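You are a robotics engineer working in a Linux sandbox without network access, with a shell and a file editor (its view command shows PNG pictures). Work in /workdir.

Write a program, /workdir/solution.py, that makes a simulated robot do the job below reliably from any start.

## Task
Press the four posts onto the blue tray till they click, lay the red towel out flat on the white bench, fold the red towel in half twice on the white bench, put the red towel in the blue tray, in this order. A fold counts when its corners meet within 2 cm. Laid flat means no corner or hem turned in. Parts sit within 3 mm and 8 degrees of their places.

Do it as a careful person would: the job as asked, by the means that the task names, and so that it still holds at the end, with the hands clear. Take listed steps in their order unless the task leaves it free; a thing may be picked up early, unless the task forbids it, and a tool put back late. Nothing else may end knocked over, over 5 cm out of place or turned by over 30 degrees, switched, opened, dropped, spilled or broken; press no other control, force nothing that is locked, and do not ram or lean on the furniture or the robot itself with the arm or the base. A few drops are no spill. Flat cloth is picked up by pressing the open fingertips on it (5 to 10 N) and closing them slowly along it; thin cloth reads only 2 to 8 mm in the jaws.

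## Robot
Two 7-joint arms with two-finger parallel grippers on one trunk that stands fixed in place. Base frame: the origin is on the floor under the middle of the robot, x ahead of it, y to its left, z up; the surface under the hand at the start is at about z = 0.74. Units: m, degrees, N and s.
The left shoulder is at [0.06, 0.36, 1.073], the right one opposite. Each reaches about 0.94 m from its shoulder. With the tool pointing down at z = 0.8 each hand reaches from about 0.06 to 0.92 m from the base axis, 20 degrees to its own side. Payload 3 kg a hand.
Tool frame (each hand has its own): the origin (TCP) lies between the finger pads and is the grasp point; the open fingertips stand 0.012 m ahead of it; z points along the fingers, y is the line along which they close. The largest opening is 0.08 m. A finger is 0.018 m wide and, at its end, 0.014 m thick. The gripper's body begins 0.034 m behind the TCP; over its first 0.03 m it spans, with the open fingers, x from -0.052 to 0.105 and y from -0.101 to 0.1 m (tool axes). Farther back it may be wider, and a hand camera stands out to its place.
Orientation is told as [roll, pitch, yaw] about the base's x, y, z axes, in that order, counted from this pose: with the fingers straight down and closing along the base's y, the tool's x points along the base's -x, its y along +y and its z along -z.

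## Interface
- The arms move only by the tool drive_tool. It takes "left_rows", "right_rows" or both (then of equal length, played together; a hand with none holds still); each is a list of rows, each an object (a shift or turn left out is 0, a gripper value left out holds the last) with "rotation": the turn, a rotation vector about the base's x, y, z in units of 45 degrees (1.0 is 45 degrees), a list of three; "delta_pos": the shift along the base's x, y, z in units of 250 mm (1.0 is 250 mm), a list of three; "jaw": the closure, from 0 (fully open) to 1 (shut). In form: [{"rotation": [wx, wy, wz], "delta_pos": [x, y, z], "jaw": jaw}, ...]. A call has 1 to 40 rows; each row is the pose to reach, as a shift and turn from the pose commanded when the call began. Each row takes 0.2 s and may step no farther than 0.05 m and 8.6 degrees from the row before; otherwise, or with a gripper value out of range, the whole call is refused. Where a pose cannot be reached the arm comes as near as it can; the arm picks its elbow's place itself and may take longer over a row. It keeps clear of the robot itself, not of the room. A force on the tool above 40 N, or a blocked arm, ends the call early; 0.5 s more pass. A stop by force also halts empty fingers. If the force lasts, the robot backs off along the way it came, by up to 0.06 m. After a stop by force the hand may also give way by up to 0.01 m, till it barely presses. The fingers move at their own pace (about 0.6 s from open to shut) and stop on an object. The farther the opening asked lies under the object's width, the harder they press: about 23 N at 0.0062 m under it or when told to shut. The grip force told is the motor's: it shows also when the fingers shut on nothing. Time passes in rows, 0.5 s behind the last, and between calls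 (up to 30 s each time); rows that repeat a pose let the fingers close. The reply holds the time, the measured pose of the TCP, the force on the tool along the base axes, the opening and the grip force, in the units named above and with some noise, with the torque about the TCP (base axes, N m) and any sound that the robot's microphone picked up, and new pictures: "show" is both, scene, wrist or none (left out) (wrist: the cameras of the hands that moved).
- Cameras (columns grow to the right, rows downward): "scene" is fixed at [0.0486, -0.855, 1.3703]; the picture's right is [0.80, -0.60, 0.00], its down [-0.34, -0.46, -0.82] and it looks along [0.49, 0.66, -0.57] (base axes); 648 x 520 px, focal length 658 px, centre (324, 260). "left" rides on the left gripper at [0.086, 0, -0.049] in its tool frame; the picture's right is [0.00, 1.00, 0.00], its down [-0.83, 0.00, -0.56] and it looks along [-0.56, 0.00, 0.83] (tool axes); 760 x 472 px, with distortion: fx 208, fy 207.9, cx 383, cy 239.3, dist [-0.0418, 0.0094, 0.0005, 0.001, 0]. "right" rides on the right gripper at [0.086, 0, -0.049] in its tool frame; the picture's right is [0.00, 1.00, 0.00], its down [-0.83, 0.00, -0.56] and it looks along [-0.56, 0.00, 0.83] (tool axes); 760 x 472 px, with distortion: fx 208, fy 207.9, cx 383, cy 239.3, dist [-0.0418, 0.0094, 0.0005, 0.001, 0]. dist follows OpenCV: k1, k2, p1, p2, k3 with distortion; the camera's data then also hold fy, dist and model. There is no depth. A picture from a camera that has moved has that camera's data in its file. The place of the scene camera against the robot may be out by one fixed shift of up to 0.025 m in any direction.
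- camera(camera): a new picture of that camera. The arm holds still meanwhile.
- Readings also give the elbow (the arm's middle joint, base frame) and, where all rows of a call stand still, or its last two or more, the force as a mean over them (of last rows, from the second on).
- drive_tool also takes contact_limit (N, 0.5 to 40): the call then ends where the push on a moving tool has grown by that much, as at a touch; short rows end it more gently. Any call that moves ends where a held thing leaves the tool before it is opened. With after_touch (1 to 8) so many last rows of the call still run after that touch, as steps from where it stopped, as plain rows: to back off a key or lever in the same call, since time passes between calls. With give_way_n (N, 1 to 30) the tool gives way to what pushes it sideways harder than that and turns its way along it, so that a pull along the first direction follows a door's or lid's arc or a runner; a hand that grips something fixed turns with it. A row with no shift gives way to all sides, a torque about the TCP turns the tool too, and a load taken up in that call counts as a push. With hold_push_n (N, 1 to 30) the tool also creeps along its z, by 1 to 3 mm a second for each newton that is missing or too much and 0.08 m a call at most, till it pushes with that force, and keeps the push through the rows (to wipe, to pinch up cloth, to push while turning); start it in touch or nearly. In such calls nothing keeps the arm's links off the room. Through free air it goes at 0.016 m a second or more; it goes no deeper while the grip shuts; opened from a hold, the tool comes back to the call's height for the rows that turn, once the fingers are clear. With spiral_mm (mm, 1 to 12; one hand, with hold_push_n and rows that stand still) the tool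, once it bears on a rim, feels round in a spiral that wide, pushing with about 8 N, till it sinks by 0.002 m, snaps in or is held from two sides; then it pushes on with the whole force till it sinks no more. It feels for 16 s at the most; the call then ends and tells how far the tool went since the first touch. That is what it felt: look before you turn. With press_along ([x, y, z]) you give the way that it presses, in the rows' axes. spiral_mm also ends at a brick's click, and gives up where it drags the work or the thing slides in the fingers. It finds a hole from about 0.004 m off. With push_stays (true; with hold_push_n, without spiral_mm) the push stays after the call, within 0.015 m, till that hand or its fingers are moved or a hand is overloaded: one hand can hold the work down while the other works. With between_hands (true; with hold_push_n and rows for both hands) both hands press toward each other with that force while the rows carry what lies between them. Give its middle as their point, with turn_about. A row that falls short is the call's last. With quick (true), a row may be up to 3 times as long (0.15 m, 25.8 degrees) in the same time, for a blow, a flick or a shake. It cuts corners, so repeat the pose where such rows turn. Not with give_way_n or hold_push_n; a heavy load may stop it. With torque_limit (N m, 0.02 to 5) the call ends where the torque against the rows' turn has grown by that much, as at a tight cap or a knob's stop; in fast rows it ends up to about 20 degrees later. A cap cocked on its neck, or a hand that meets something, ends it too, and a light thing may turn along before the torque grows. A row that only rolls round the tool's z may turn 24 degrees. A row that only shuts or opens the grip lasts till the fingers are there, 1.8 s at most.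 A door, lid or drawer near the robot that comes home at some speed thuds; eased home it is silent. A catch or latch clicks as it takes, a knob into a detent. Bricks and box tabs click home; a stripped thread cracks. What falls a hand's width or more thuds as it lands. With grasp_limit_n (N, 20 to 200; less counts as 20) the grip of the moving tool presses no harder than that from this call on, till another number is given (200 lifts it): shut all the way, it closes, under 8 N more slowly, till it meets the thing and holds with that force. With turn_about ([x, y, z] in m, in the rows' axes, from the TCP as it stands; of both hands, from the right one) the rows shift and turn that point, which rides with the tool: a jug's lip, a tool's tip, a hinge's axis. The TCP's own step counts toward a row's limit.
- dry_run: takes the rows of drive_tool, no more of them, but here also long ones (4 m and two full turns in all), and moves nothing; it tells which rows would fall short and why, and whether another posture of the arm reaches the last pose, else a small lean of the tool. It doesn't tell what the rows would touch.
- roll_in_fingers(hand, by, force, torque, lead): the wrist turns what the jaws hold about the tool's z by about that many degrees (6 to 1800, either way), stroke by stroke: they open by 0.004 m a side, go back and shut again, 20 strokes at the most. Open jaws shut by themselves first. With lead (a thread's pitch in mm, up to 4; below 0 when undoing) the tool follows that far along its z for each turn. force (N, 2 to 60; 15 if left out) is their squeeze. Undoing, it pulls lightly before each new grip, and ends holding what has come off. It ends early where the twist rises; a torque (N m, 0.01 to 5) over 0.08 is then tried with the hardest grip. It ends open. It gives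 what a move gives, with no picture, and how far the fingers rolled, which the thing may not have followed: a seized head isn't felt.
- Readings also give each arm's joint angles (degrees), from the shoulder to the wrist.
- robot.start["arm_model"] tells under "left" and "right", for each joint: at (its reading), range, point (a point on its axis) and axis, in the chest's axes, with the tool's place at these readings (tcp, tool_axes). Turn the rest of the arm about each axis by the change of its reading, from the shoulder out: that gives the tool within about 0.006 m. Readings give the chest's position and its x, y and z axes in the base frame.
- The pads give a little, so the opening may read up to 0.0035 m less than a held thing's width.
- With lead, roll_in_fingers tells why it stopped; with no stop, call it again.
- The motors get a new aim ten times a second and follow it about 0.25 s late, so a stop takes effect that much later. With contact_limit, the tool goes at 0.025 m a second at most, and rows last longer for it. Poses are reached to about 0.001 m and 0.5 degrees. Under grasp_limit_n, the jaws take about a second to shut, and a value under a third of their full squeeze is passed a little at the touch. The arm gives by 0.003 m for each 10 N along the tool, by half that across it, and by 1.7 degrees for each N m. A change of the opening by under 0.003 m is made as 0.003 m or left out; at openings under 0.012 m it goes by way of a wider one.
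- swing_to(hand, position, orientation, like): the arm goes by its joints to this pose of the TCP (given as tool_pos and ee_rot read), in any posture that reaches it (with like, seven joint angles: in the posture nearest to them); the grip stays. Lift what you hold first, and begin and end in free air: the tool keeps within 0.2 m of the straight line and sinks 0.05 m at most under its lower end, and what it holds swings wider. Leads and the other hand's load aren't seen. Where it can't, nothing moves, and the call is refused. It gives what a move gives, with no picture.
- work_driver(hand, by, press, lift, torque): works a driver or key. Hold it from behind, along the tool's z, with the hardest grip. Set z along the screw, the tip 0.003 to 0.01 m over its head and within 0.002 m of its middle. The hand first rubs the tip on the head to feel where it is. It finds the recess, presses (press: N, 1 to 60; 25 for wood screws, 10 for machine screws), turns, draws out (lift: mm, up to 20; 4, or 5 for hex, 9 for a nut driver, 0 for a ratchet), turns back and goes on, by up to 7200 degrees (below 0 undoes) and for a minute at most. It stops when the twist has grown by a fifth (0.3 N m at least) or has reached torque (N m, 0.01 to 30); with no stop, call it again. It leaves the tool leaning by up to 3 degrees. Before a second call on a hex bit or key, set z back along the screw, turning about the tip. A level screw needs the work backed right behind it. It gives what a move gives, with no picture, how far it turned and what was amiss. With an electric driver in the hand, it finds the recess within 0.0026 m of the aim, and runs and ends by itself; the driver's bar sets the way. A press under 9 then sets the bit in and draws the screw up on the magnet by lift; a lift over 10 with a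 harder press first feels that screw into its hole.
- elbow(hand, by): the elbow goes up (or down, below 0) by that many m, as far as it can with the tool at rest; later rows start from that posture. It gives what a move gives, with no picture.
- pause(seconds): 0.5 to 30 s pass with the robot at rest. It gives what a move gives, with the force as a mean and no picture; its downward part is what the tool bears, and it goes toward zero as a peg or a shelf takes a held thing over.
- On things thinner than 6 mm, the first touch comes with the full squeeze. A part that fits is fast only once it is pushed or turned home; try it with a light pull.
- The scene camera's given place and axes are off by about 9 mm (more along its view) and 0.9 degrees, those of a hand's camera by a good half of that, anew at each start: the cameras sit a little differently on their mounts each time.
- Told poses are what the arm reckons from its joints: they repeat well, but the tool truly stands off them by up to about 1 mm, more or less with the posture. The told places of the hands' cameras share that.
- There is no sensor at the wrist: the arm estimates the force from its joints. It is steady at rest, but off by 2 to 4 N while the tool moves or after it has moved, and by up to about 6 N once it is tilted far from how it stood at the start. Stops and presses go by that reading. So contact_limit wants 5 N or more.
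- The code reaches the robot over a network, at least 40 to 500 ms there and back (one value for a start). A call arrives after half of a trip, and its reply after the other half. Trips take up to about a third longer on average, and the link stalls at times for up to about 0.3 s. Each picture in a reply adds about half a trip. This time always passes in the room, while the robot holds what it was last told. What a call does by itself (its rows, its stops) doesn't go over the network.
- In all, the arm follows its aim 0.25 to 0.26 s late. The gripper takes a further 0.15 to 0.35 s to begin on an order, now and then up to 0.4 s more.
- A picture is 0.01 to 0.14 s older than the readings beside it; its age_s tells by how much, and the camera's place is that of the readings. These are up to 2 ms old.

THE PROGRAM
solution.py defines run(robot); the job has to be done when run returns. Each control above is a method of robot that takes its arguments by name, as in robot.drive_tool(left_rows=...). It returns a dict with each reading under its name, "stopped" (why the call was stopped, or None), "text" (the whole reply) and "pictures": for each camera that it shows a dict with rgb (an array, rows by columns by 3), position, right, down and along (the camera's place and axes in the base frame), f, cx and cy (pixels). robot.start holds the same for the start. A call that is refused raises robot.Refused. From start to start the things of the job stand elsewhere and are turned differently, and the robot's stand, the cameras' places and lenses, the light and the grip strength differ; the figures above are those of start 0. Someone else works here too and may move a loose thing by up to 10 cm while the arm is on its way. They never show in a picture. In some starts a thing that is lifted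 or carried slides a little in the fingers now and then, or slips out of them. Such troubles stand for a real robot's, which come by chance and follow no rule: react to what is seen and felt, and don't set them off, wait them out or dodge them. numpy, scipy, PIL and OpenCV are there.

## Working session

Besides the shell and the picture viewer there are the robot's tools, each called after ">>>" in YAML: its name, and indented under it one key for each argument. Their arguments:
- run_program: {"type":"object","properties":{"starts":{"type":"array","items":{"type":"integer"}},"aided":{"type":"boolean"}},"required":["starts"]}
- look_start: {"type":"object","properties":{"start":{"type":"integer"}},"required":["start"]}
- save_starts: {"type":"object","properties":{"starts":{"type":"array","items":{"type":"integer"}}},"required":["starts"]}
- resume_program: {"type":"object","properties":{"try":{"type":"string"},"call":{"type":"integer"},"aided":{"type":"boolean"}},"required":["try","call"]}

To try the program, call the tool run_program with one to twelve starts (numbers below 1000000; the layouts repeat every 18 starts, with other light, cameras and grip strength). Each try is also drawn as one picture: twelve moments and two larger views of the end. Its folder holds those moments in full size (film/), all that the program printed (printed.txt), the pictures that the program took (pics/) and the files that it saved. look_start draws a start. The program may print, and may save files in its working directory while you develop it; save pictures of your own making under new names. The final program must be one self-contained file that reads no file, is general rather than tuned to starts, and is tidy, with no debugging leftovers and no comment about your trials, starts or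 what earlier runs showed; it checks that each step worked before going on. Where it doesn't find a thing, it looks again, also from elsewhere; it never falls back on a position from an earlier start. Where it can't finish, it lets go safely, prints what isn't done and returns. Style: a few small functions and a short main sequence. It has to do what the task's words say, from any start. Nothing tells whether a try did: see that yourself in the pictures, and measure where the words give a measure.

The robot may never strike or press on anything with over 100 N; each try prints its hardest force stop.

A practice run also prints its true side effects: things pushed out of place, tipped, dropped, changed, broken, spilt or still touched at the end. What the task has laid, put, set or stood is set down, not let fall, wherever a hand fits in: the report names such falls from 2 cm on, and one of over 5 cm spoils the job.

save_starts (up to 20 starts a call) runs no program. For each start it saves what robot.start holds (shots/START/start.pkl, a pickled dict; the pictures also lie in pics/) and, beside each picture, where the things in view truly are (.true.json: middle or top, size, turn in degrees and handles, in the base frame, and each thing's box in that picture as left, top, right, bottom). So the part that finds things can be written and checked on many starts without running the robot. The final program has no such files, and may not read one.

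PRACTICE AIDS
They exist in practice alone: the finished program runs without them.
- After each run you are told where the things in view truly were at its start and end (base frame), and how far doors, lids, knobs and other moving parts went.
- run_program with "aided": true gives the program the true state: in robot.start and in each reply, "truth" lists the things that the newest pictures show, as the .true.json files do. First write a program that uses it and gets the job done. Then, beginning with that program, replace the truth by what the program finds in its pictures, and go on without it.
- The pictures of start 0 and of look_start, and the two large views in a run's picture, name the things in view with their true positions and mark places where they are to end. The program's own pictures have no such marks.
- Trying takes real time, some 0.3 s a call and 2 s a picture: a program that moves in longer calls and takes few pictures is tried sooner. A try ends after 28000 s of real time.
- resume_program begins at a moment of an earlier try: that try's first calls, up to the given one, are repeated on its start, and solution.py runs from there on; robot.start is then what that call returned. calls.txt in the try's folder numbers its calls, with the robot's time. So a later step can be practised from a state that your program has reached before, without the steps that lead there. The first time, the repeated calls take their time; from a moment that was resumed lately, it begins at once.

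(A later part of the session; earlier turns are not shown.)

```bash
cd /workdir; cat src/70_fold.py; echo ==========; cat src/90_main.py
```

```text
# ---------------------------------------------------------------- sliding and folding

def axis_near(towel, lie):
    """The direction of the towel's long axis that is nearest to one believed."""
    return lie + wrap(2 * (box_round(towel.rim)[3] - lie)) / 2


def slide(cell, start, goal, turn):
    """Press the open fingertips on the towel's middle, and shift and turn it. Tells what part of that one hand could do."""
    height = floor_at(cell, start) - BENCH + .004
    for part in (1, .5, .25):
        choices = []
        for arm in (cell.left, cell.right):
            lines = [[leaning(arm, start + along * (goal - start), height, yaw + along * turn) for along in np.linspace(0, part, 4)]
                     for yaw in range(0, 360, 30)]
            ways = [[above(line[0]), *line, above(line[-1])] for line in lines]
            choices += [(cost, arm, ways) for cost, _, _ in arm.plan(ways, swing=False, alone=True, count=1)]
        for _, arm, ways in sorted(choices, key=lambda choice: choice[0]):
            arm.other.park()
            way = arm.swing(ways)
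            if way is not None:
                arm.move([raised(way[1], .03), raised(way[1], .004)], speed=.12, opening=MAX_OPENING)
                push = {**pressing(arm, 5), 'press_along': [0, 0, -1]}
                arm.set_jaws([MAX_OPENING] * 8, **push)
                arm.move(raised(way[2:-1], arm.pose[2] - way[1, 2]), speed=.06, **push)
                arm.move([raised(arm.pose, .03), above(arm.pose)], speed=.12)
                log('SLID', arm.name, part, start, goal, turn)  # DEV
                return part
    raise Unfinished('the towel lies out of reach')


def shift_towel(cell, towel, lie, goal, turn):
    """Slide the towel, whose long axis points along lie, toward a place, turning it. Returns its outline and lie then.
    A single layer would wrinkle ahead of the fingers, so it is pulled by its leading edge and not turned."""
    middle, length, _, _ = box_round(towel.rim)
    lead = np.zeros(2)
    if length > .45:
        turn, lead = 0, unit(goal - middle) / np.abs(unit(goal - middle) @ spin(lie) / (TOWEL[::-1] / 2 - .03)).max()
    part = slide(cell, middle + lead, goal + lead, 1.05 * turn)
    towel = look_at_towel(cell, middle + part * (goal - middle), .2 + .4 * length)
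    return towel, axis_near(towel, lie + part * turn)


def side_pinch(opening, inset, lift):
    """A pinch that closes along a side of the towel."""
    styles = tuple((turn, tilt, abs(tilt) / 40) for turn in (0, 180) for tilt in (0, -12, 12, -24))
    return Pinch((-inset, 0), (-inset, 0), opening, styles, lift)


# The closed side of a folded towel is lifted first: that raises a ridge in both layers, which the other hand can pinch.
HEM_PINCH, CLOSED_PINCH, OPEN_PINCH = side_pinch(.04, .016, .012), side_pinch(.07, .016, .04), side_pinch(.06, .012, .03)
# The half that lands underneath falls a little short, so the towel is pinched this far behind its midline.
SETBACKS = {HEM_PINCH: .002, CLOSED_PINCH: .003, OPEN_PINCH: .005}
# Steps that take a row each. Two layers are drawn out briskly. Four are swung out behind the hands and set down
# nearly flat, so that they don't shift on each other.
DRAW = [(.365, .275), (.265, .235), (.165, .17), (.085, .1), (.035, .05), (.01, .02), (0, .006)]
SWING = [(.136, .196), (.092, .18), (.007, .185), (.093, .185), (.178, .166), (.134, .09), (.067, .031), (.015, .006), (0, .006)]


class CreaseHold(Hold):
    """A hold on both ends of the crease that is to be made. Hung from these, the towel folds by its own weight."""
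    skews = (0,)

    def __init__(self, cell, places, facing, towel, corners):
        super().__init__(cell, places, facing)
        self.tips = np.array([corner.tip for corner in corners])
        self.stripe = np.copysign(STRIPE / 2, towel.stripe_near(self.start[:2], facing, .3))
        self.bias = dict.fromkeys(places, 0)  # DEV
        log('STRIPE', facing, towel.stripe_near(self.start[:2], facing, .3))  # DEV

    def aim(self, arm, skew=0):
        """The pose at which a hand meets the midline, found by the stripes; None if the towel has been moved."""
        side, pinch, planned, facing = self.corners[arm], self.pinches[arm], self.plans[arm][2][1], self.start[3]
        seen, inward = Outline(self.cell, arm.look(), side.tip), -heading(side.outward)
        ends = sorted(self.tips, key=lambda tip: tip @ inward)[:2]
        log('AIM ends', arm.name, np.array([seen.off_rim(spot) for spot in (side.tip, *ends)]))  # DEV
        if max(map(seen.off_rim, (side.tip, *ends))) > .028:
            return None
        astray = seen.stripe_near(side.tip + .025 * inward + self.stripe * heading(facing), facing, .05)
        log('ASTRAY', arm.name, astray, self.bias[arm]); astray += self.bias[arm]  # DEV
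        beside = seen.rim[np.linalg.norm(seen.rim - side.tip, axis=1) < .04]
        spot = side.tip + (np.median((beside - side.tip) @ inward) - pinch.open[0]) * inward
        return np.array([*(spot + (astray - SETBACKS[pinch]) * heading(facing)), *planned[2:]])

    def lay(self):
        """Let the hanging towel come to rest, then take it quickly through the steps."""
        self.cell.call('pause', seconds=1)
        towel_truth(self.cell, 'hung')  # DEV
        return self.follow(self.stations[7:], .74, quick=True)

    def set_down(self):
        """Open the jaws a little, and tip the pinched crease over forward with the rear fingers."""
        ahead = np.r_[.025 * heading(self.stations[-1, 3]), 0, 0, 0]
        self.cell.drive({arm: [arm.pose] * 4 + [raised(arm.pose + ahead, .003), raised(arm.pose + ahead, .04), above(arm.pose)]
                         for arm in self.grips}, speed=.1, opening=.02)


def hold_for_fold(cell, towel, corners, closed):
    """The best hold on the middles of the towel's long sides; or None. A folded towel's closed side faces as given."""
    places, options = [], []
    size, steps = (HALF, DRAW) if closed is None else (QUARTER, SWING)
    for a, b in (corners[1:3], [corners[3], corners[0]]):
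        outward = bearing(b.tip - a.tip) - 90
        pinch = HEM_PINCH if closed is None else CLOSED_PINCH if abs(wrap(outward - closed)) < 90 else OPEN_PINCH
        places.append((Corner((a.tip + b.tip) / 2, outward, 0, 1), pinch))
    for (across, shared), side in itertools.product(both_hands(cell, places), (90, -90)):
        hold = CreaseHold(cell, shared, across + side, towel, corners)
        hold.side = closed is not None and np.sign(wrap(closed - hold.start[3]))
        for final in np.arange(-15, 200, 15):
            if abs(final - across) < 70:
                cost, end = handiest_end(hold, final + side, size, steps)
                cost += 7 * heading(final)[1] ** 2 + heading(final + side)[1] if closed is None else min(way_in(cell, hold.side)[0], 3)
                options.append((cost + ((final - 90) / 90) ** 2, end, steps, hold))
    return best_hold(options, 14)


def bring_in_reach(cell, towel, size, closed):
    """Slide the towel to where both hands reach it better. Returns its outline and the direction of its closed side then."""
    lie, options = box_round(towel.rim)[3] if closed is None else axis_near(towel, closed + 90), []
    for turn in [0] if closed is None else range(-90, 91, 15):
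        middles, costs = placing(cell, lie - 90 + turn, size * 1)
        options.append((costs.min() + 3 * heading(lie + turn)[1] ** 2, turn, middles[costs.argmin()]))
    _, turn, goal = min(options, key=lambda option: option[0])
    towel, lie = shift_towel(cell, towel, lie, goal, turn)
    return towel, None if closed is None else lie - 90


def fold_towel(cell, towel, closed=None):
    """Fold the towel in half. Returns its outline and the hold that made the fold, or None."""
    size, folded = (TOWEL, HALF) if closed is None else (HALF, QUARTER)
    for _ in range(5):
        corners = towel.as_rectangle(size, .04)
        if corners is None:
            return None
        hold = hold_for_fold(cell, towel, corners, closed)
        if hold and closed is None: dev_bias(cell, hold)  # DEV
        if hold is None:
            towel, closed = bring_in_reach(cell, towel, size, closed)
        elif hold.take():
            towel_truth(cell, 'taken')  # DEV
            hold.hang()
            if closed is not None: dev_landings(cell, hold)  # DEV
            held = hold.lay()
            scene(cell, 'laid %.1f' % hold.stations[-1, 3])  # DEV
            hold.set_down()
            for a in hold.grips: a.look()  # DEV
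            towel = look_at_towel(cell, hold.middle, .33)
            return (towel, hold) if held and towel.as_rectangle(folded, .03) else None
        else:
            towel = look_at_towel(cell, towel.middle)
    return None


==========
# ---------------------------------------------------------------- the job

def spread_and_fold(cell, spot):
    """Lay the towel flat and fold it twice, starting afresh if a fold goes wrong. Returns its outline, lie and side."""
    for _ in range(3):
        towel = spread_towel(cell, spot)
        log('STAGE flat', cell.readings['time_s'])  # DEV
        spot, folded = towel.middle, fold_towel(cell, towel)
        log('STAGE fold1', bool(folded), cell.readings['time_s'])  # DEV
        if folded:
            folded = fold_towel(cell, folded[0], folded[1].stations[-1, 3])
            log('STAGE fold2', bool(folded), cell.readings['time_s'])  # DEV
        if folded:
            towel, hold = folded
            return towel, axis_near(towel, hold.stations[-1, 3] + 90 * hold.side), hold.side
    raise Unfinished('the towel could not be folded')


def do_job(cell):
    survey(cell)
    fit_posts(cell)
    log('STAGE posts done', cell.readings['time_s'])  # DEV
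    spot = cell.heap.data.mean(0) if cell.heap else np.array([cell.front + .27, cell.tray[1] + .45])
    cell.heap, cell.loose = None, []
    cell.left.park()
    cell.end = find_end(cell, cell.left.look())
    put_in_tray(cell, *spread_and_fold(cell, spot))
    log('STAGE done', cell.readings['time_s'])  # DEV


def clear_hand(arm):
    """Set down whatever the hand still holds, and take it away from the work."""
    if arm.read('grip_force') > 5 and arm.read('grip_width') > .0007:
        arm.move([[*arm.pose[:2], PINCH_Z, *arm.pose[3:]]], contact_limit=8)
        arm.set_jaws([POST_OPENING] * 2)
        lift_off(arm.cell, [arm])
    arm.park()


def run(robot):
    cell = Cell(robot)
    for step, subject in ((do_job, cell), (clear_hand, cell.left), (clear_hand, cell.right)):
        try:
            step(subject)
        except (Unfinished, robot.Refused) as trouble:
            print('Not done:', trouble)
        except Exception: log(traceback.format_exc()); print('FAILED')  # DEV
```

```bash
cd /workdir; cat dev/src_078/70_fold.py; echo ==========; cat dev/src_078/90_main.py; echo =========; diff dev/src_078/50_cloth.py src/50_cloth.py; diff dev/src_078/60_towel.py src/60_towel.py
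```

```text
# ---------------------------------------------------------------- sliding and folding

def axis_near(towel, lie):
    """The direction of the towel's long axis that is nearest to one believed."""
    return lie + wrap(2 * (box_round(towel.rim)[3] - lie)) / 2


def slide(cell, start, goal, turn):
    """Press the open fingertips on the towel's middle, and shift and turn it. Tells what part of that one hand could do."""
    height = floor_at(cell, start) - BENCH + .004
    for part in (1, .5, .25):
        choices = []
        for arm in (cell.left, cell.right):
            lines = [[leaning(arm, start + along * (goal - start), height, yaw + along * turn) for along in np.linspace(0, part, 4)]
                     for yaw in range(0, 360, 30)]
            ways = [[above(line[0]), *line, above(line[-1])] for line in lines]
            choices += [(cost, arm, ways) for cost, _, _ in arm.plan(ways, swing=False, alone=True, count=1)]
        for _, arm, ways in sorted(choices, key=lambda choice: choice[0]):
            arm.other.park()
            way = arm.swing(ways)
            if way is not None:
                arm.move([raised(way[1], .03), raised(way[1], .004)], speed=.12, opening=MAX_OPENING)
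                push = {**pressing(arm, 5), 'press_along': [0, 0, -1]}
                arm.set_jaws([MAX_OPENING] * 8, **push)
                arm.move(raised(way[2:-1], arm.pose[2] - way[1, 2]), speed=.06, **push)
                arm.move([raised(arm.pose, .03), above(arm.pose)], speed=.12)
                log('SLID', arm.name, part, start, goal, turn)  # DEV
                return part
    raise Unfinished('the towel lies out of reach')


def shift_towel(cell, towel, lie, goal, turn):
    """Slide the towel, whose long axis points along lie, toward a place, turning it. Returns its outline and lie then.
    A single layer would wrinkle ahead of the fingers, so it is pulled by its leading edge and not turned."""
    middle, length, _, _ = box_round(towel.rim)
    lead = np.zeros(2)
    if length > .45:
        turn, lead = 0, unit(goal - middle) / np.abs(unit(goal - middle) @ spin(lie) / (TOWEL[::-1] / 2 - .03)).max()
    part = slide(cell, middle + lead, goal + lead, 1.05 * turn)
    towel = look_at_towel(cell, middle + part * (goal - middle), .2 + .4 * length)
    return towel, axis_near(towel, lie + part * turn)


def hold_for_fold(cell, pair, size, pulls=(0, .05, .1, .15, .2)):
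    """The best hold on an end's two corners to lift it till half of the towel hangs, and carry it over; or None.
    The hands pull the towel back as they lift it, if that brings the other end into better reach."""
    facing, half = bearing(pair[1].tip - pair[0].tip) + 90, size[1] / 2 - FLAP
    steps = [(0, half + .03), (half + .03) * heading(60), (half, .07), (1.43 * half, .004 if size is TOWEL else .008)]
    places, holds = sorted(scoops(pair), key=lambda place: place[0].tip @ heading(50)), []
    for pull in pulls:
        hold = Hold(cell, dict(zip((cell.right, cell.left), places)), facing)
        crease = hold.start[:2] + np.array([(.05 - pull, across * size[0]) for across in (-.5, 0, .5)]) @ spin(facing).T
        stations = [hold.start + [0, 0, .03, 0], *(hold.start + [*((ahead - pull) * heading(facing)), height, 0] for ahead, height in steps)]
        if room_for(cell, crease) > 0 and hold.plan(np.array(stations)):
            holds.append((hold.cost + 5 * pull, hold))
    return min(holds, key=lambda option: option[0], default=(0, None))[1]


def room_for(cell, spots):
    """How far spots stay on the free part of the bench."""
    return np.min([cell.beside_tray(spots) - .015, cell.before_leaflet(spots, BENCH) - .005, spots[..., 0] - cell.front], axis=(0, -1))


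def place_for_fold(cell, towel, size, ends):
    """The nearest place in which the towel can be folded well from one of its ends, and the turn that it needs; or None."""
    places, lies = [], ends if size is TOWEL else range(-90, 270, 10)
    for x, y, lie in itertools.product(np.arange(.14, .33, .02), np.arange(.3, .65, .03), lies):
        middle = np.array([cell.front + x, cell.tray[1] + y])
        tips = middle + (ROUND * size[::-1] / 2) @ spin(lie).T
        if room_for(cell, middle + (SQUARE * size[::-1]) @ spin(lie).T) > .01 and -20 < wrap(2 * lie + 90) / 2 + 45 < 110:
            hands = np.array([sorted(middle + (ahead * size[1] * heading(lie) + np.outer([-.5, .5], size[0] * heading(lie + 90))),
                                     key=lambda spot: spot @ heading(50)) for ahead in (.4, -.25)])
            cost = strain(cell.right, hands[:, 0]).sum() + strain(cell.left, hands[:, 1]).sum()
            turn = min((wrap(lie - end) for end in ends), key=abs)
            places.append((cost + 4 * np.linalg.norm(middle - towel.middle) + abs(turn) / 60, middle, turn, tips))
    for _, middle, turn, tips in sorted(places, key=lambda place: place[0])[:40]:
        hold = hold_for_fold(cell, [Corner(tip, 0, 0, 1) for tip in tips[:2]], size, (0, .1))
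        if hold and hold.cost < 2.2:
            return middle, turn
    return None


def meet_corners(hold, creased):
    """The poses in which the hands are to come down, by the corners that their cameras show below.
    A creased side stands up from the bench, and so tells wrongly how far aside it lies."""
    station, ahead, aside = hold.stations[-1], {}, []
    turn = spin(station[3])
    for arm, grip in hold.grips.items():
        spot, slant = carried(arm, grip, hold.start, [station])[0][:2], wrap(hold.corners[arm].outward - station[3])
        expected = spot + turn @ (spin(slant) @ hold.pinches[arm].shut * [1, -1] - [.009, 0])
        below = Outline(hold.cell, arm.look(), spot).corner_near(expected, station[3] + slant / 3, .09)
        log('BELOW', arm.name, below and below.tip, below and (below.tip - expected) @ turn, below and below.blunt)  # DEV
        if below:
            ahead[arm], shift = (below.tip - expected) @ turn
            aside += [shift] if creased is None or heading(hold.corners[arm].outward) @ heading(creased) < 0 else []
    shifts = {arm: turn @ [ahead.get(arm, sum(ahead.values())), np.mean(aside or [0])] for arm in hold.grips}
    return {arm: carried(arm, grip, hold.start, [station + [*shifts[arm], 0, 0]])[0] for arm, grip in hold.grips.items()}


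def carry_over(hold, creased):
    """Bring the held end down on the other one. Tells whether it stayed in the hands."""
    cell, ahead = hold.cell, np.array([*heading(hold.start[3]), 0, 0, 0])
    towel_truth(cell, 'taken')  # DEV
    hold.follow(hold.stations[:2], .14)
    held = hold.follow(hold.stations[2:-1], .14)
    ends = meet_corners(hold, creased)
    towel_truth(cell, 'near')  # DEV
    cell.drive({arm: [raised(end - .02 * ahead, .025), end] for arm, end in ends.items()}, speed=.1, ease=3)
    for a in hold.grips: a.look()  # DEV
    towel_truth(cell, 'landed')  # DEV
    hold.unroll()
    for a in hold.grips: a.look()  # DEV
    towel_truth(cell, 'unrolled')  # DEV
    return held


def fold_towel(cell, towel, size, lie, ends=(0, 180)):
    """Fold the towel in half, by the end that its long axis points to (0) or by the other (180).
    Returns its outline and the direction from its middle to the crease, or None."""
    for attempt in range(6):
        lie, corners = axis_near(towel, lie), towel.as_rectangle(size, .04)
        if corners is None:
            return None
        pairs = {end: max(corners[:2], corners[2:], key=lambda pair: pair[0].tip @ heading(lie + end)) for end in ends}
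        holds = {end: hold for end in ends if (hold := hold_for_fold(cell, pairs[end], size))}
        if attempt < 2 and all(hold.cost > 2.5 for hold in holds.values()) or not holds:
            place = place_for_fold(cell, towel, size, [lie + end for end in ends])
            log('PLACE', place)  # DEV
            if place is not None:
                towel, lie = shift_towel(cell, towel, lie, *place)
                continue
        if not holds:
            if size is TOWEL:
                turn_over(cell, towel, corners)
            return None
        end = min(holds, key=lambda end: holds[end].cost)
        hold = holds[end]
        if hold.take():
            held = carry_over(hold, None if size is TOWEL else lie - 90)
            towel = look_at_towel(cell, hold.stations[-1, :2] + (FLAP - size[1] / 4) * heading(hold.start[3]), .33)
            return (towel, lie + end) if held and towel.as_rectangle(HALF if size is TOWEL else QUARTER, .03) else None
        towel = look_at_towel(cell, towel.middle)
    return None


==========
# ---------------------------------------------------------------- the job

def spread_and_fold(cell, spot):
    """Lay the towel flat and fold it twice, starting afresh if a fold goes wrong. Returns its outline, lie and side."""
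    for _ in range(3):
        towel = spread_towel(cell, spot)
        log('STAGE flat', cell.readings['time_s'])  # DEV
        spot, folded = towel.middle, fold_towel(cell, towel, TOWEL, 90)
        log('STAGE fold1', bool(folded), cell.readings['time_s'])  # DEV
        if folded:
            towel, first_crease = folded
            costs = {side: way_in(cell, side)[0] for side in (1, -1)}
            ends = [90 + 90 * side for side in costs if costs[side] < min(costs.values()) + 1]
            folded = fold_towel(cell, towel, HALF, first_crease + 90, ends)
            log('STAGE fold2', bool(folded), cell.readings['time_s'])  # DEV
        if folded:
            towel, second_crease = folded
            side = 1 if abs(wrap(second_crease - first_crease + 90)) < 90 else -1
            return towel, axis_near(towel, second_crease + 90 * side), side
    raise Unfinished('the towel could not be folded')


def do_job(cell):
    survey(cell)
    fit_posts(cell)
    log('STAGE posts done', cell.readings['time_s'])  # DEV
    spot = cell.heap.data.mean(0) if cell.heap else np.array([cell.front + .27, cell.tray[1] + .45])
    cell.heap, cell.loose = None, []
    cell.left.park()
    cell.end = find_end(cell, cell.left.look())
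    put_in_tray(cell, *spread_and_fold(cell, spot))
    log('STAGE done', cell.readings['time_s'])  # DEV


def clear_hand(arm):
    """Set down whatever the hand still holds, and take it away from the work."""
    if arm.read('grip_force') > 5 and arm.read('grip_width') > .0007:
        arm.move([[*arm.pose[:2], PINCH_Z, *arm.pose[3:]]], contact_limit=8)
        arm.set_jaws([POST_OPENING] * 2)
        lift_off(arm.cell, [arm])
    arm.park()


def run(robot):
    cell = Cell(robot)
    for step, subject in ((do_job, cell), (clear_hand, cell.left), (clear_hand, cell.right)):
        try:
            step(subject)
        except (Unfinished, robot.Refused) as trouble:
            print('Not done:', trouble)
        except Exception: log(traceback.format_exc()); print('FAILED')  # DEV
=========
5c5
< # are the hand's turn from the outward direction, its added tilt and their cost.
---
> # are the hand's turn from the outward direction, its added tilt and their cost. The hand then rises by the lift.
7c7
< Pinch = namedtuple('Pinch', 'open shut opening styles')
---
> Pinch = namedtuple('Pinch', 'open shut opening styles lift', defaults=[.012])
39,41c39,41
< def trailing(depth, inset=.014):
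<     """Steps that let a hanging towel down, its free hem first, and draw it out flat."""
<     return [(depth + .075, depth - inset + .03), (depth + .035, depth - inset - .015), (inset + .01, .03), (inset, .025), (inset, .003)]
---
> def trailing(depth):
>     """Steps that let a hanging towel down, its free end first, and draw it out."""
>     return [(depth + .075, depth + .03), (depth + .035, depth - .015), (.01, .03), (0, .025), (0, .003)]
112a113
>     skews = (0, 20, -20, 10)  # the hand's turn at each try
154,155c155,156
<         log('AIM', arm.name, skew, sharp and sharp.tip - corner.tip, np.linalg.norm(seen.rim - corner.tip, axis=1).min())  # DEV
<         if not sharp and np.linalg.norm(seen.rim - corner.tip, axis=1).min() > .025 + corner.blunt:
---
>         log('AIM', arm.name, skew, sharp and sharp.tip - corner.tip, seen.off_rim(corner.tip))  # DEV
>         if not sharp and seen.off_rim(corner.tip) > .025 + corner.blunt:
183,185c184,186
<         """Press the open fingertips down and close them along the bench; a hand that misses tries again, turned a little."""
<         waiting = list(self.plans)
<         for skew in (0, 20, -20, 10) if self.hover() else ():
---
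>         """Pinch the towel with one hand after the other; a hand that misses tries again."""
>         waiting = sorted(self.plans, key=lambda arm: -self.pinches[arm].lift)
>         for skew in self.skews if self.hover() else ():
190,191c191,193
<             self.cell.drive({arm: [raised(grip, .03), raised(grip, .006)] for arm, grip in grips.items()}, speed=.1)
<             for arm in grips:
---
>             self.cell.drive({arm: [raised(grip, .045)] for arm, grip in grips.items()})
>             for arm, grip in grips.items():
>                 arm.move([raised(grip, .025), raised(grip, .006)], speed=.1)
193c195
<             self.cell.drive({arm: [raised(arm.pose, .012)] for arm in grips}, speed=.06)
---
>                 arm.move([raised(arm.pose, self.pinches[arm].lift)], speed=.06)
209,210c211,212
<     def follow(self, stations, speed=.16):
<         """Move without setting the towel swinging, and go on to the end if it slips. Tells whether it is still held."""
---
>     def follow(self, stations, speed, quick=False):
>         """Carry the towel through stations, and go on to the end if it slips. Tells whether it is still held."""
212,213c214,215
<         if self.cell.drive(ways, speed=speed, ease=5)['stopped']:
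<             self.cell.drive({arm: poses[-1:] for arm, poses in ways.items()}, speed=speed)
---
>         if self.cell.drive(ways, speed=speed, **({'quick': True} if quick else {'ease': 5}))['stopped']:
>             self.cell.drive({arm: poses[-1:] for arm, poses in ways.items()})
215a218,224
>     def hang(self):
>         return self.follow(self.stations[:7], .22)
> 
>     def lay(self):
>         towel_truth(self.cell, 'hung')  # DEV
>         return self.follow(self.stations[6:], .16)
> 
236d244
<         scene(cell, 'released')  # DEV
239d246
<         scene(cell, 'wiped')  # DEV
3c3
< HALF, QUARTER = np.array([TOWEL[1] / 2, TOWEL[0]]), np.array([TOWEL[0] / 2, TOWEL[1] / 2])
---
> HALF, QUARTER = TOWEL[::-1] * [.5, 1], TOWEL / 2
32,34c32,34
< def handiest_end(hold, facing, size, steps):
<     """The cost of the best place to lay the towel with a size (depth, width), facing a way, and the station there."""
<     cell, turn = hold.cell, facing - hold.start[3]
---
> def placing(cell, facing, size, runs=(0,)):
>     """Places for the middle of a towel with a size (depth, width) that faces a way, and what each costs in room and reach.
>     It is to be free to run so far ahead."""
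37,41c37,49
<     room = np.min([cell.beside_tray(rim) - .1, cell.before_leaflet(rim, BENCH) - .055,
<                    3 * (rim[..., 0] - cell.front - .03), .5 * (cell.end - .2 - rim[..., 1])], axis=(0, 2))
<     costs = (np.minimum(room, 0) / .025) ** 2 + (turn / 120) ** 2
<     costs += np.min([strain(cell.left, rim[:, a]) + strain(cell.right, rim[:, b]) for a, b in (FLANKS if size is TOWEL else SPINE)], 0)
<     ends = middles + size[0] / 2 * heading(facing)
---
>     swept = [np.minimum(cell.beside_tray(spots) - .01, cell.before_leaflet(spots, BENCH + .05) - .02)
>              for spots in (rim + run * heading(facing) for run in runs)]
>     room = np.min([cell.beside_tray(rim) - .1, cell.before_leaflet(rim, BENCH) - .055, *swept,
>                    3 * (rim[..., 0] - cell.front - .04), .5 * (cell.end - .2 - rim[..., 1])], axis=(0, 2))
>     reach = [strain(cell.left, rim[:, a]) + strain(cell.right, rim[:, b]) for a, b in (FLANKS if size is TOWEL else SPINE)]
>     return middles, (np.minimum(room, 0) / .025) ** 2 + np.min(reach, 0)
> 
> 
> def handiest_end(hold, facing, size, steps):
>     """The cost of the best place at which a hold can lay the towel, facing a way, and the station there."""
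>     backs, heights = np.transpose(steps)
>     middles, costs = placing(hold.cell, facing, size, (size[0] - .014 - backs.max(), (heights / 2 - backs).max()))
>     ends, turn = middles + (size[0] / 2 - .014) * heading(facing), facing - hold.start[3]
45c53,54
<     return costs.min() + np.linalg.norm(ends[costs.argmin()] - hold.start[:2]), np.array([*ends[costs.argmin()], 0, facing])
---
>     end = ends[costs.argmin()]
>     return costs.min() + (turn / 120) ** 2 + np.linalg.norm(end - hold.start[:2]), np.array([*end, 0, facing])
48,54c57,65
< def best_hold(options, steps, tries=5):
<     """Of options (cost, end, hold), the cheapest hold that the arms can carry through; or None."""
<     for _, end, hold in sorted(options, key=lambda option: option[0])[:tries]:
<         if hold.plan(course(hold.start, end, steps)):
<             hold.middle = end[:2] - (steps[1][0] - .035) / 2 * heading(end[3])
<             return hold
<     return None
---
> def best_hold(options, tries=8):
>     """Of options (cost, end, steps, hold), the hold that the arms can carry through at the least cost; or None."""
>     best, least = None, np.inf
>     for cost, end, steps, hold in sorted(options, key=lambda option: option[0])[:tries]:
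>         hold = copy.copy(hold)
>         if cost + 1.5 < least and hold.plan(course(hold.start, end, steps)) and cost + hold.cost < least:
>             best, least = hold, cost + hold.cost
>             hold.middle = end[:2] - (steps[0][1] - .05) / 2 * heading(end[3])
>     return best
57,59c68,69
< def two_handed(cell, towel, places, steps, flip):
<     """Options for taking two places (corner, pinch), one in each hand, and laying the towel down, flipped or as it lies."""
<     options = []
---
> def both_hands(cell, places):
>     """The ways to share two places (corner, pinch) between the hands: the bearing from the right hand to the left, and who takes which."""
62d71
<         side = 90 if ((left[0].tip - towel.middle) @ heading(across + 90) > 0) != flip else -90
64,65c73,82
<             hold = Hold(cell, {cell.right: right, cell.left: left}, across + side)
<             for final in (45, 60, 70, 80, 90, 100, 110):
---
>             yield across, {cell.right: right, cell.left: left}
> 
> 
> def spreading(cell, towel, places, depth, flip):
>     """Options for taking two places, one in each hand, and laying the towel down; if asked, on its other face."""
>     options, steps = [], trailing(depth)
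>     for (across, shared), side in itertools.product(both_hands(cell, places), (90, -90)):
>         hold = Hold(cell, shared, across + side)
>         if not flip or (hold.start[:2] - towel.middle) @ heading(across + side) < 0:
>             for final in (45, 60, 75, 90, 105):
67c84
<                 options.append((cost + ((final - 90) / 20) ** 2 + ((across - 90) / 120) ** 2, end, hold))
---
>                 options.append((cost + ((final - 90) / 20) ** 2 + ((across - 90) / 120) ** 2, end, steps, hold))
73,74c90,91
<     A layer that lies over the hem falls open only if the towel is flipped."""
<     ranked, steps = [], trailing(TOWEL[0])
---
>     A layer that lies over the hem can fall open only if the towel is flipped."""
>     ranked = []
78c95
<         span, merit = np.linalg.norm(line), poorer.merit + better.merit
---
>         span, merit, along = np.linalg.norm(line), poorer.merit + better.merit, towel.runs_along(poorer.tip, better.tip)
80,82c97,99
<         if 25 < abs(wrap(better.outward - bearing(line))) < 65 and .45 < span < .54 and better.merit > .5:
<             covered = towel.runs_along(poorer.tip, better.tip) < .5
<             ranked.append((2 + merit - 15 * abs(span - TOWEL[1]) - 1.2 * covered - 1.5 * repeats, pair, covered or repeats > 1))
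---
>         square = any(20 < abs(wrap(corner.outward - bearing(way))) < 70 for corner, way in ((better, line), (poorer, -line)))
>         if square and .43 < span < .54 and max(along, .25) + better.merit / 2 > .65:
>             ranked.append((.5 * merit + 3 * along - 15 * abs(span - TOWEL[1]) - 1.5 * repeats, pair, along < .5 or repeats > 1))
85,86c102,103
<     log('PAIRS', [(round(m, 2), np.round([c.tip for c in p], 2).tolist(), f) for m, p, f in ranked])  # DEV
<     return first(best_hold(two_handed(cell, towel, [(corner, ANY_PINCH) for corner in pair], steps, flip), steps)
---
>     log('PAIRS', [(round(float(m), 2), np.round([c.tip for c in p], 2).tolist(), bool(f)) for m, p, f in ranked])  # DEV
>     return first(best_hold(spreading(cell, towel, [(corner, ANY_PINCH) for corner in pair], TOWEL[0] - .014, flip))
94c111
<     steps, size = trailing(.58, .02), np.array([.58, .2])
---
>     steps, size = trailing(.56), np.array([.58, .2])
102,103c119,120
<         hold = best_hold([(*handiest_end(hold, corner.outward + wrap(facing - corner.outward), size, steps), hold)
<                           for hold in holds for facing in (-105, -90, -75, 75, 90, 105)], steps)
---
>         hold = best_hold([(*handiest_end(hold, corner.outward + wrap(facing - corner.outward), size, steps), steps, hold)
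>                           for hold in holds for facing in (-105, -90, -75, 75, 90, 105)], 5)
117c134
<     if hold.follow(hold.stations[:7], .22) and len(hold.grips) == 2:
---
>     if hold.hang() and len(hold.grips) == 2:
119c136
<     if hold.follow(hold.stations[6:]):
---
>     if hold.lay():
127,131c144,146
<     steps, options = trailing(TOWEL[0], FLAP), []
<     for pair in (corners[1:3], [corners[3], corners[0]]):
<         options += [(cost + 40 * (pair[0].blunt + pair[1].blunt), end, hold)
<                     for cost, end, hold in two_handed(cell, towel, scoops(pair), steps, True)]
<     hold = best_hold(options, steps, 14)
---
>     options = [(cost + 40 * (pair[0].blunt + pair[1].blunt), *rest) for pair in (corners[1:3], [corners[3], corners[0]])
>                for cost, *rest in spreading(cell, towel, scoops(pair), TOWEL[0] - FLAP, True)]
>     hold = best_hold(options, 14)
134,136c149,150
<     hold.follow(hold.stations[:7], .22)
<     scene(cell, 'hung')  # DEV
<     hold.follow(hold.stations[6:])
---
>     hold.hang()
>     hold.lay()
```

```bash
cd /workdir; cat src/40_outline.py src/80_tray.py; cat dev/sm.py; cat dev/tA7.py dev/off.py dev/tU.py
```

```text
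# ---------------------------------------------------------------- seeing the towel

PIXEL = 0.0015
Corner = namedtuple('Corner', 'tip outward blunt merit')
ROUND = np.array([(1, -1), (1, 1), (-1, 1), (-1, -1)])


class Outline:
    """The towel as a picture from a hand's camera shows it from above: its rim and the corners of that."""

    def __init__(self, cell, view, near=None, z=BENCH + .004):
        self.origin = np.array([cell.front - .04, cell.tray[1] - .2])
        grid = level_grid(self.origin[0] + np.arange(0, BENCH_DEPTH + .04, PIXEL), np.arange(self.origin[1], cell.end, PIXEL), z)
        r, g, b = np.moveaxis(view.sample(grid), -1, 0) + .01
        pixels = view.pixels(grid)
        fingers = (pixels[..., 1] > 308) & (np.abs(pixels[..., 0] - view.lens[0, 2]) < 190)
        seen = (g > 1) & ~fingers & (view.eye[2] - z > .3 * np.linalg.norm(grid - view.eye, axis=-1))
        redness = cv2.GaussianBlur(np.log(r / g), (0, 0), 1)
        redness -= np.percentile(redness[seen & (b < 1.2 * r) & (g > .6 * np.median(g[seen]))], 30)
        cloth = (seen & (redness > .15) & (b > .72 * g) & (cell.before_leaflet(grid[..., :2], z) > 0)).astype(np.uint8)
        cloth = cv2.morphologyEx(cloth, cv2.MORPH_OPEN, np.ones((2, 2)), anchor=(0, 0), borderValue=0)
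        cloth = cv2.morphologyEx(np.pad(cloth, 10), cv2.MORPH_CLOSE, cv2.getStructuringElement(cv2.MORPH_ELLIPSE, (17, 17)))
        rims = cv2.findContours(cloth[10:-10, 10:-10], cv2.RETR_EXTERNAL, cv2.CHAIN_APPROX_NONE)[0]
        if near is not None:
            rims = [rim for rim in rims if cv2.pointPolygonTest(rim, (near - self.origin)[::-1] / PIXEL, True) > -.06 / PIXEL]
        rim = max(rims, key=cv2.contourArea, default=np.zeros((1, 1, 2), np.int32))
        inside = cv2.drawContours(np.zeros(seen.shape, np.uint8), [rim], 0, 1, cv2.FILLED)
        self.area, self.rim = cv2.contourArea(rim) * PIXEL ** 2, self.origin + PIXEL * rim[:, 0, ::-1]
        self.middle = self.origin + PIXEL * np.argwhere(inside).mean(0)
        self.cut = cv2.erode(seen.astype(np.uint8), np.ones((9, 9)))[rim[:, 0, 1], rim[:, 0, 0]] == 0
        slopes = np.gradient(cv2.GaussianBlur(np.clip(redness, 0, .6), (0, 0), 1.5))
        self.stripes = (slopes[0] + 1j * slopes[1]) * cv2.erode(inside, np.ones((9, 9)))
        self.corners = self.find_corners() if self.area > .001 else []

    def weave(self, spot):
        """Four times the stripes' direction near a spot, as a complex number that is longer the more they agree."""
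        low = np.maximum(((spot - self.origin - .033) / PIXEL).astype(int), 0)
        slopes = self.stripes[low[0]:low[0] + 44, low[1]:low[1] + 44]
        return (np.abs(slopes) * np.exp(4j * np.angle(slopes))).sum() / (np.abs(slopes).sum() + 1e-6)

    def stripe_near(self, spot, way, length):
        """How far from a spot, going one way, the middle of the nearest white stripe lies; judged over a length of it."""
        ahead, aside = ((self.origin + PIXEL * np.argwhere(self.stripes) - spot) @ spin(way)).T
        slopes = (self.stripes[self.stripes != 0] * np.exp(-1j * np.radians(way))).real
        wave = slopes * np.exp(2j * np.pi * ahead / PLAID - (ahead / PLAID) ** 2 - (2 * aside / length) ** 2)
        return np.angle(wave.sum() / 1j) * PLAID / (2 * np.pi)

    def off_rim(self, spot):
        return np.linalg.norm(self.rim - spot, axis=1).min()

    def find_corners(self):
        """The rim's corners. Merit is near 1 for square ones along the stripes, as the towel's own are if they lie free."""
        closed = np.vstack([self.rim, self.rim[:1]])
        lengths = np.r_[0, np.cumsum(np.linalg.norm(np.diff(closed, axis=0), axis=1))]
        rim = np.column_stack([np.interp(np.arange(0, lengths[-1], .002), lengths, part) for part in closed.T])
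        angles = np.mean([(bearing((np.roll(rim, far, 0) - rim).T) - bearing((np.roll(rim, -far, 0) - rim).T)) % 360 for far in (16, 30)], 0)
        corners = []
        for k in np.flatnonzero((angles < 135) & (angles == minimum_filter1d(angles, 31, mode='wrap'))):
            sides = [np.take(rim, k + way * np.arange(5, 24), 0, mode='wrap') for way in (1, -1)]
            ways = [unit(side[-6:].mean(0) - side[:6].mean(0)) for side in sides]
            meeting = np.linalg.lstsq(np.column_stack([ways[0], -ways[1]]), sides[1].mean(0) - sides[0].mean(0), rcond=None)[0]
            tip = sides[0].mean(0) + meeting[0] * ways[0]
            blunt = np.linalg.norm(tip - rim[k])
            outward, angle = bearing(-ways[0] - ways[1]), abs(wrap(bearing(ways[1]) - bearing(ways[0])))
            weave = -(self.weave(rim[k] - .04 * heading(outward)) * np.exp(-4j * np.radians(outward))).real
            if not self.cut[np.linalg.norm(self.rim - rim[k], axis=1) < .02].any():
                merit = max(0, .5 + 1.3 * weave - max(abs(angle - 83) - 12, 0) / 50 - 25 * max(blunt - .005, 0))
                corners.append(Corner(rim[k] + (tip - rim[k]) * min(1, .005 / (blunt + 1e-6)), outward, blunt, merit))
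        return corners

    def corner_near(self, spot, outward, within):
        """The corner nearest to a spot that points about that way; or None."""
        fitting = [corner for corner in self.corners
                   if np.linalg.norm(corner.tip - spot) < within and abs(wrap(corner.outward - outward)) < 40]
        return min(fitting, key=lambda corner: np.linalg.norm(corner.tip - spot), default=None)

    def runs_along(self, start, end):
        """Near 1 if the stripes on top follow the line between two spots of the rim, near 0 if another layer covers it."""
        inward = .035 * unit(self.middle - (start + end) / 2)
        weaves = np.array([self.weave(spot + inward) for spot in np.linspace(start, end, 9)[2:-2]])
        return np.sort((weaves / np.abs(weaves).mean() * np.exp(-4j * np.radians(bearing(end - start)))).real)[:3].mean()

    def as_rectangle(self, size, slack):
        """Where the straight sides meet, counterclockwise from a short side on, if the towel lies as a rectangle of this size.
        Each of these corners is as blunt as the rim stays off it."""
        middle, length, width, yaw = box_round(self.rim)
        half, corners = np.array([length, width]) / 2, []
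        for signs in ROUND:
            inside, lines = half - (self.rim - middle) @ spin(yaw) * signs, []
            for depth, along in (inside.T, inside.T[::-1]):
                side = (depth < .045) & (along > .4 * half.min()) & (along < 1.2 * half.min())
                if side.sum() < 20:
                    return None
                lines.append(np.polyfit(along[side], depth[side], 1))
            (a, b), (c, d) = lines
            tip = middle + spin(yaw) @ (signs * (half - np.linalg.solve([[1, -a], [-c, 1]], [b, d])))
            blunt = max(-cv2.pointPolygonTest(self.rim.astype(np.float32), tip.tolist(), True), 0)
            corners.append(Corner(tip, yaw + bearing(signs), blunt, 1))
        tips = np.array([corner.tip for corner in corners])
        sides = np.linalg.norm(np.roll(tips, -1, 0) - tips, axis=1)
        log('RECT', sides, self.area / np.prod(size), np.array([c.blunt for c in corners]))  # DEV
        return corners if np.abs(sides - np.tile(size, 2)).max() < slack and self.area > (1 - 4 * slack) * np.prod(size) else None


# ---------------------------------------------------------------- into the tray

# The folded towel is drawn in between two posts by its heart, the corner where both creases meet. Its side is 1 if the
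# short edge then trails on the left and -1 if on the right. The heart's ways through a long and a short side of the tray
# are given as (inside the rim, toward that side, height).
WAYS_IN = [np.array([(-.03, 0, .012), (-.005, 0, .03), (.07, -.02, .03), (.11, -.02, .022), (.18, .02, .022), (.22, .02, .03),
                     (.278, 0, .03), (.278, 0, .02)]),
           np.array([(-.03, -.055, .012), (-.005, -.055, .04), (.09, -.065, .04), (.15, -.068, .025), (.24, -.072, .022),
                     (.305, -.078, .022), (.305, -.078, .018)])]
TO_HEART, HEART_ANGLE = np.linalg.norm(QUARTER) / 2, bearing(QUARTER[::-1])
HEART_PINCH = Pinch((-.02, 0), (-.02, 0), .065, [(turn, tilt, tilt / 30) for turn in (0, 180) for tilt in (0, 15)])


def way_in(cell, side):
    """The cost of the best way into the tray, and the heart's stations along it."""
    options = []
    for quarter, skew in itertools.product(range(4), range(-15, 26, 5)):
        inward, (inside, aside, heights) = cell.tray[2] + 90 * quarter, WAYS_IN[quarter % 2].T
        aside = side * (aside + (inside - .1) * np.tan(np.radians(skew)) * (inside < (.25, .1)[quarter % 2]))
        spots = cell.tray[:2] + np.c_[inside - TRAY_HALF[quarter % 2], aside] @ spin(inward).T
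        facing = inward + side * skew
        rim = spots[0] - TO_HEART * heading(facing) + (SQUARE * QUARTER[::-1]) @ spin(facing + side * HEART_ANGLE).T
        room = min(cell.before_leaflet(rim, BENCH).min() - .015, (rim[:, 0].min() - cell.front + .03) / 2, 0)
        if heading(inward)[1] < -.3:
            cost = quarter % 2 + (skew / (20, 10)[quarter % 2]) ** 2 + (room / .012) ** 2
            options.append((cost, np.c_[spots, heights, np.full(len(spots), facing)]))
    return min(options, key=lambda option: option[0])


def bring_to_tray(cell, towel, lie, side):
    """Slide the folded towel till its heart points into the tray. Returns its outline and lie, and the way in."""
    for _ in range(6):
        locate_tray(cell)
        stations = way_in(cell, side)[1]
        goal, wanted = stations[0, :2] - TO_HEART * heading(stations[0, 3]), stations[0, 3] + side * HEART_ANGLE
        log('STAGING', box_round(towel.rim)[0] - goal, wrap(wanted - lie))  # DEV
        if np.linalg.norm(box_round(towel.rim)[0] - goal) < .02 and abs(wrap(wanted - lie)) < 7:
            return towel, lie, stations
        towel, lie = shift_towel(cell, towel, lie, goal, wrap(wanted - lie))
    raise Unfinished('the folded towel could not be brought to the tray')


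def draw_in(cell, towel, lie, side, stations):
    """Take the heart and draw the towel over the tray's rim. Tells whether the heart was taken."""
    corners, outward = towel.as_rectangle(QUARTER, .04), lie - side * 45
    if corners is None:
        raise Unfinished('the towel has come unfolded')
    heart = max(corners, key=lambda corner: corner.tip @ heading(outward))._replace(outward=outward)
    facing = stations[0, 3] + wrap(lie - side * HEART_ANGLE - stations[0, 3])
    holds = [Hold(cell, {arm: (heart, HEART_PINCH)}, facing) for arm in (cell.right, cell.left)]
    stations = np.array([holds[0].start + [0, 0, .012, 0], *(stations[1:] + [*(spin(outward) @ HEART_PINCH.shut), 0, 0])])
    hold = next((hold for hold in holds if hold.plan(stations)), None)
    if hold is None:
        raise Unfinished('the folded towel could not be drawn into the tray')
    if not hold.take():
        return False
    scene(cell, 'taken'); hold.follow(stations[:3], .08); scene(cell, 'gate'); hold.follow(stations[3:5], .08); scene(cell, 'half in'); stations = stations[5:]  # DEV
    hold.follow(stations, .08)
    scene(cell, 'in')  # DEV
    hold.let_go(hold.grips, press=False)
    return True


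def put_in_tray(cell, towel, lie, side):
    """Bring the folded towel to the tray, draw it in and square it up there."""
    for _ in range(3):
        towel, lie, stations = bring_to_tray(cell, towel, lie, side)
        drawn = draw_in(cell, towel, lie, side, stations)
        towel = look_at_towel(cell, cell.tray[:2] if drawn else towel.middle, .3)
        lie = axis_near(towel, lie)
        if cell.beside_tray(towel.middle) < 0:
            break
    for _ in range(4):
        log('INSIDE', cell.beside_tray(towel.rim).max(), wrap(2 * (cell.tray[2] + 90 - lie)) / 2)  # DEV
        if cell.beside_tray(towel.rim).max() < -.006:
            return
        if cell.beside_tray(towel.middle) < 0:
            towel, lie = shift_towel(cell, towel, lie, cell.tray[:2], wrap(2 * (cell.tray[2] + 90 - lie)) / 2)
    raise Unfinished('the towel does not lie wholly in the tray')


import sys,glob,re,ast,itertools,numpy as np
for d in sorted(glob.glob('/workdir/runs/%s_*'%sys.argv[1])):
    if len(sys.argv)>2 and d.split('start')[1] not in sys.argv[2:]: continue
    L=open(d+'/log.txt').read().split('\n'); out=[]; last=None; n=0; stage=0
    def g():
        c=last; dd=lambda i,j,k=2:int(1000*np.linalg.norm((c[i]-c[j])[:k]))
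        return dd
    for l in L:
        if ' TOWEL ' in l:
            m=re.search(r'(\[\[.*\]\]) (\S+)',l); last=np.array(ast.literal_eval(m.group(1))); op=m.group(2)
            if stage==0 and 'seen' in l: out.append(op[1:])
        w=l.split()
        if 'FAULTS' in l: out.append('F%s'%w[-1])
        if 'PINCH' in l and re.search(r'0\.000\d?[,\]]|\b0\.0[,\]]|0\.0[2-7]',l): out.append('miss')
        if 'SLID' in l: out.append('sl')
        if 'STAGE' in l:
            s=w[2]
            if s=='flat': dd=g(); out.append('\n   flat@%s %s z%s'%(w[0],[dd(0,1),dd(1,2),dd(2,3),dd(3,0)],(1000*(last[:,2]-.74)).round().astype(int).tolist())); stage=1
            elif s=='fold1': dd=g(); out.append('F1@%s %s 03:%d/%d 12:%d/%d'%(w[0],w[3],dd(0,3),dd(0,3,3),dd(1,2),dd(1,2,3))); stage=1 if w[3]=='True' else 0
            elif s in('fold2','done'): dd=g(); out.append('\n   %s@%s %s %s max3d %d'%(s,w[0],w[3],[dd(i,j) for i,j in itertools.combinations(range(4),2)],max(dd(i,j,3) for i,j in itertools.combinations(range(4),2)))); stage=0 if w[3]=='False' else 1
            else: out.append('%s@%s'%(s,w[0]))
    print(d.split('/')[-1],' '.join(out))
exec(open('/workdir/dev/off.py').read())
import time as tm
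part=int(sys.argv[1])
for d in sorted(glob.glob('/workdir/runs/06[15]_*')+glob.glob('/workdir/runs/080_*'))[part::2]:
    L=open(d+'/log.txt').read().split('\n'); st=int(d.split('start')[1])
    i=[i for i,l in enumerate(L) if 'STAGE flat' in l]
    if not i: continue
    k=[x.split() for x in L[:i[0]] if ' kept ' in x][-1]
    c=mkcell(st); c.fitted=[0,1,2,3]; v=load(d+'/p%03d_%s.pkl'%(int(k[2]),k[3])); t=Outline(c,v); cs=t.as_rectangle(TOWEL,.04); t0=tm.time()
    h=hold_for_fold(c,t,cs,None); m,_,_,yaw=box_round(t.rim)
    print(d.split('/')[-1],st%18,'front %.3f'%c.front,'mid',m.round(3),'lie %.0f'%yaw,h and (h.start.round(2),h.stations[-1].round(2),round(h.cost,1)),'%.0fs'%(tm.time()-t0),flush=True)
import glob,json,sys
exec(''.join(open(f).read() for f in sorted(glob.glob('/workdir/src/[1-8]*.py'))))
np.set_printoptions(precision=4,suppress=True,linewidth=200)
log=lambda *a: print(*a) if VERB[0] else None
VERB=[0]
def tr(st,name):
    for c in ('scene','right','left'):
        T=[t for t in json.load(open(f'/workdir/shots/{st%18}/pics/000_{c}.true.json'))['things'] if t['name']==name]
        if T: return T
class Rb: pass
def mkcell(st):
    r=Rb(); r.start=pickle.load(open(f'/workdir/shots/{st%18}/start.pkl','rb')); c=Cell(r)
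    T=tr(st,'blue tray')[0]; c.tray=np.array([*T['centre'][:2],T['yaw']]); B=tr(st,'white bench')[0]['top']
    c.front=B[0]-.338; c.end=c.tray[1]+BENCH_LEFT
    L=tr(st,'leaflet'); c.leaflet=np.array([L[0]['centre'][0]-.095,L[0]['centre'][1],L[0]['yaw']+90]) if L else None
    if c.leaflet is None: c.leaflet=np.array([c.front+.46,B[1]-.32,0])
    return c
def load(f):
    p=pickle.load(open(f,'rb')); v=View(p[0],p[2]); v.truth=p[1]; v.pose=p[3]; return v
def why(arm,ways,opening=.04,n=3):
    ways=np.array([[w[0],*w] for w in ways],float); W=np.repeat(ways,len(POSTURES),0); seeds=np.tile(POSTURES,(len(ways),1))
    seeds[:,0]-=arm.side*bearing((W[:,0,:2]-arm.shoulder).T)
    q,alive=arm.inverse(W[:,0],seeds,rounds=20); P=densify(W,.04,12); out=[]; worst=np.zeros(len(W)); wi=[None]*len(W)
    for k in range(P.shape[1]):
        if not alive.any(): break
        idx=np.where(alive)[0]; q[idx],ok=arm.inverse(P[idx,k],q[idx]); d=arm.discomfort(q[idx],opening,alone=True)
        for i,o,dd in zip(idx,ok,d):
            c,r=arm.spheres(q[i][None],opening); g=(arm.cell.clearance(c)-r)[0]
            info=(k,P.shape[1],P[i,k].round(2).tolist(),q[i].round().tolist(),'reach' if not o else 'gap %d %.3f'%(g.argmin(),g.min()))
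            if not o or np.isinf(dd): alive[i]=False; out.append(info)
            elif dd>worst[i]: worst[i]=dd; wi[i]=info
    print(arm.name,'alive',alive.sum())
    for o in sorted(out,key=lambda o:-o[0])[:3*n:3]: print('   dies',o)
    for i in sorted(np.where(alive)[0],key=lambda i:worst[i])[:1]: print('   best',worst[i].round(2),wi[i])
import sys; sys.path.insert(0,'/workdir/dev'); from mont import mont
def truthc(v):
    for t in v.truth or []:
        if t['name']=='red towel': return np.array(t['own_corners'])
def rect(v,mid,half,px,z=.742):
    half=np.zeros(2)+half
    im=v.sample(level_grid(mid[0]-np.arange(-half[0],half[0],px),mid[1]-np.arange(-half[1],half[1],px),z))
    im=np.ascontiguousarray(np.clip(im*200/max(np.percentile(im,85),1),0,255).astype(np.uint8)[...,::-1])
    return im,(lambda p: tuple(int(round(a)) for a in ((np.array(mid[:2])-np.array(p[:2])+half)/px)[::-1]))
def marks(im,to,v):
    c=truthc(v)
    if c is not None:
        for k,p in enumerate(c):
            u=to(v.spots(v.pixels(p),.742)[0]); cv2.circle(im,u,3,(0,255,0),1); cv2.putText(im,str(k),(u[0]+4,u[1]+4),0,.45,(255,0,0),1)
def fingers(im,to,x,y,yaw,op):
    for s in (-1,1):
        P=[to(np.array([x,y])+spin(yaw)@[a,s*b]) for a,b in ((-.009,op/2),(.009,op/2),(.009,op/2+.014),(-.009,op/2+.014))]
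        cv2.polylines(im,[np.array(P)],True,(255,0,0),1)
def save(ims,cols,w,h,labels=None): cv2.imwrite('/workdir/v/a.png',mont(ims,cols,w,h,labels))
exec(open('/workdir/dev/off.py').read())
towel_truth=lambda *a:None
class Fake(Outline):
    def __init__(s,mid,axis,size):
        # axis: direction of long side
        s.middle=np.array(mid); s.size=np.array(size)
        s.corners=[Corner(mid+spin(axis)@(g*s.size[::-1]/2),axis+bearing(g),0,1) for g in ROUND]
        s.rim=np.array([c.tip for c in s.corners]); s.area=np.prod(size)
    def stripe_near(s,*a): return .007
    def as_rectangle(s,size,slack): return s.corners
def cellof(st):
    c=mkcell(st); c.end=tr(st,'white bench')[0]['top'][1]+.615; c.fitted=[0,1,2,3]; return c
def after(hold,depth):
    f=hold.stations[-1,3]; mid=hold.stations[-1,:2]-(depth/2-.014)*heading(f); return mid,f
if __name__=='__main__':
  for st in map(int,sys.argv[1:]):
    c=cellof(st); t0=time.time()
    t=Fake(np.array([c.front+.25,c.tray[1]+.5]),90,TOWEL)
    h=best_hold(spreading(c,t,[(k,ANY_PINCH) for k in t.corners[1:3]],TOWEL[0]-.014,False)+spreading(c,t,[(k,ANY_PINCH) for k in (t.corners[3],t.corners[0])],TOWEL[0]-.014,False))
    if h is None: print(st,'no spread'); continue
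    mid,f=after(h,.35); s='%2d flat (%.2f %.2f) %4d c%.1f t%.0f|'%(st,mid[0]-c.front,mid[1]-c.tray[1],f+90,h.cost,time.time()-t0)
    t=Fake(mid,f+90,TOWEL); t0=time.time()
    shift_towel=lambda cell,towel,lie,goal,turn:(Fake(goal,lie+turn,towel.size),lie+turn)
    closed=None
    for size,d in ((TOWEL,.25),(HALF,.175)):
        t0=time.time(); h=hold_for_fold(c,t,t.corners,closed)
        if h is None:
            t,closed=bring_in_reach(c,t,size,closed); s+=" SLID (%.2f %.2f) %s"%(t.middle[0]-c.front,t.middle[1]-c.tray[1],closed); h=hold_for_fold(c,t,t.corners,closed)
        if h is None: break
        mid,f=after(h,d); s+=' F from %4d to %4d (%.2f %.2f) c%.1f t%.0f|'%(h.start[3],f,mid[0]-c.front,mid[1]-c.tray[1],h.cost,time.time()-t0)
        t=Fake(mid,f+90,HALF); closed=f
    if h is None: print(s,'NONE',flush=True); continue
    side=h.side; stn=way_in(c,side)[1]; goal,wanted=stn[0,:2]-TO_HEART*heading(stn[0,3]),stn[0,3]+side*HEART_ANGLE; lie=f+90*side
    print(s,'side %d way %.1f/%.1f slide %.2f turn %d'%(side,way_in(c,side)[0],way_in(c,-side)[0],np.linalg.norm(goal-mid),wrap(wanted-lie)),flush=True)
```

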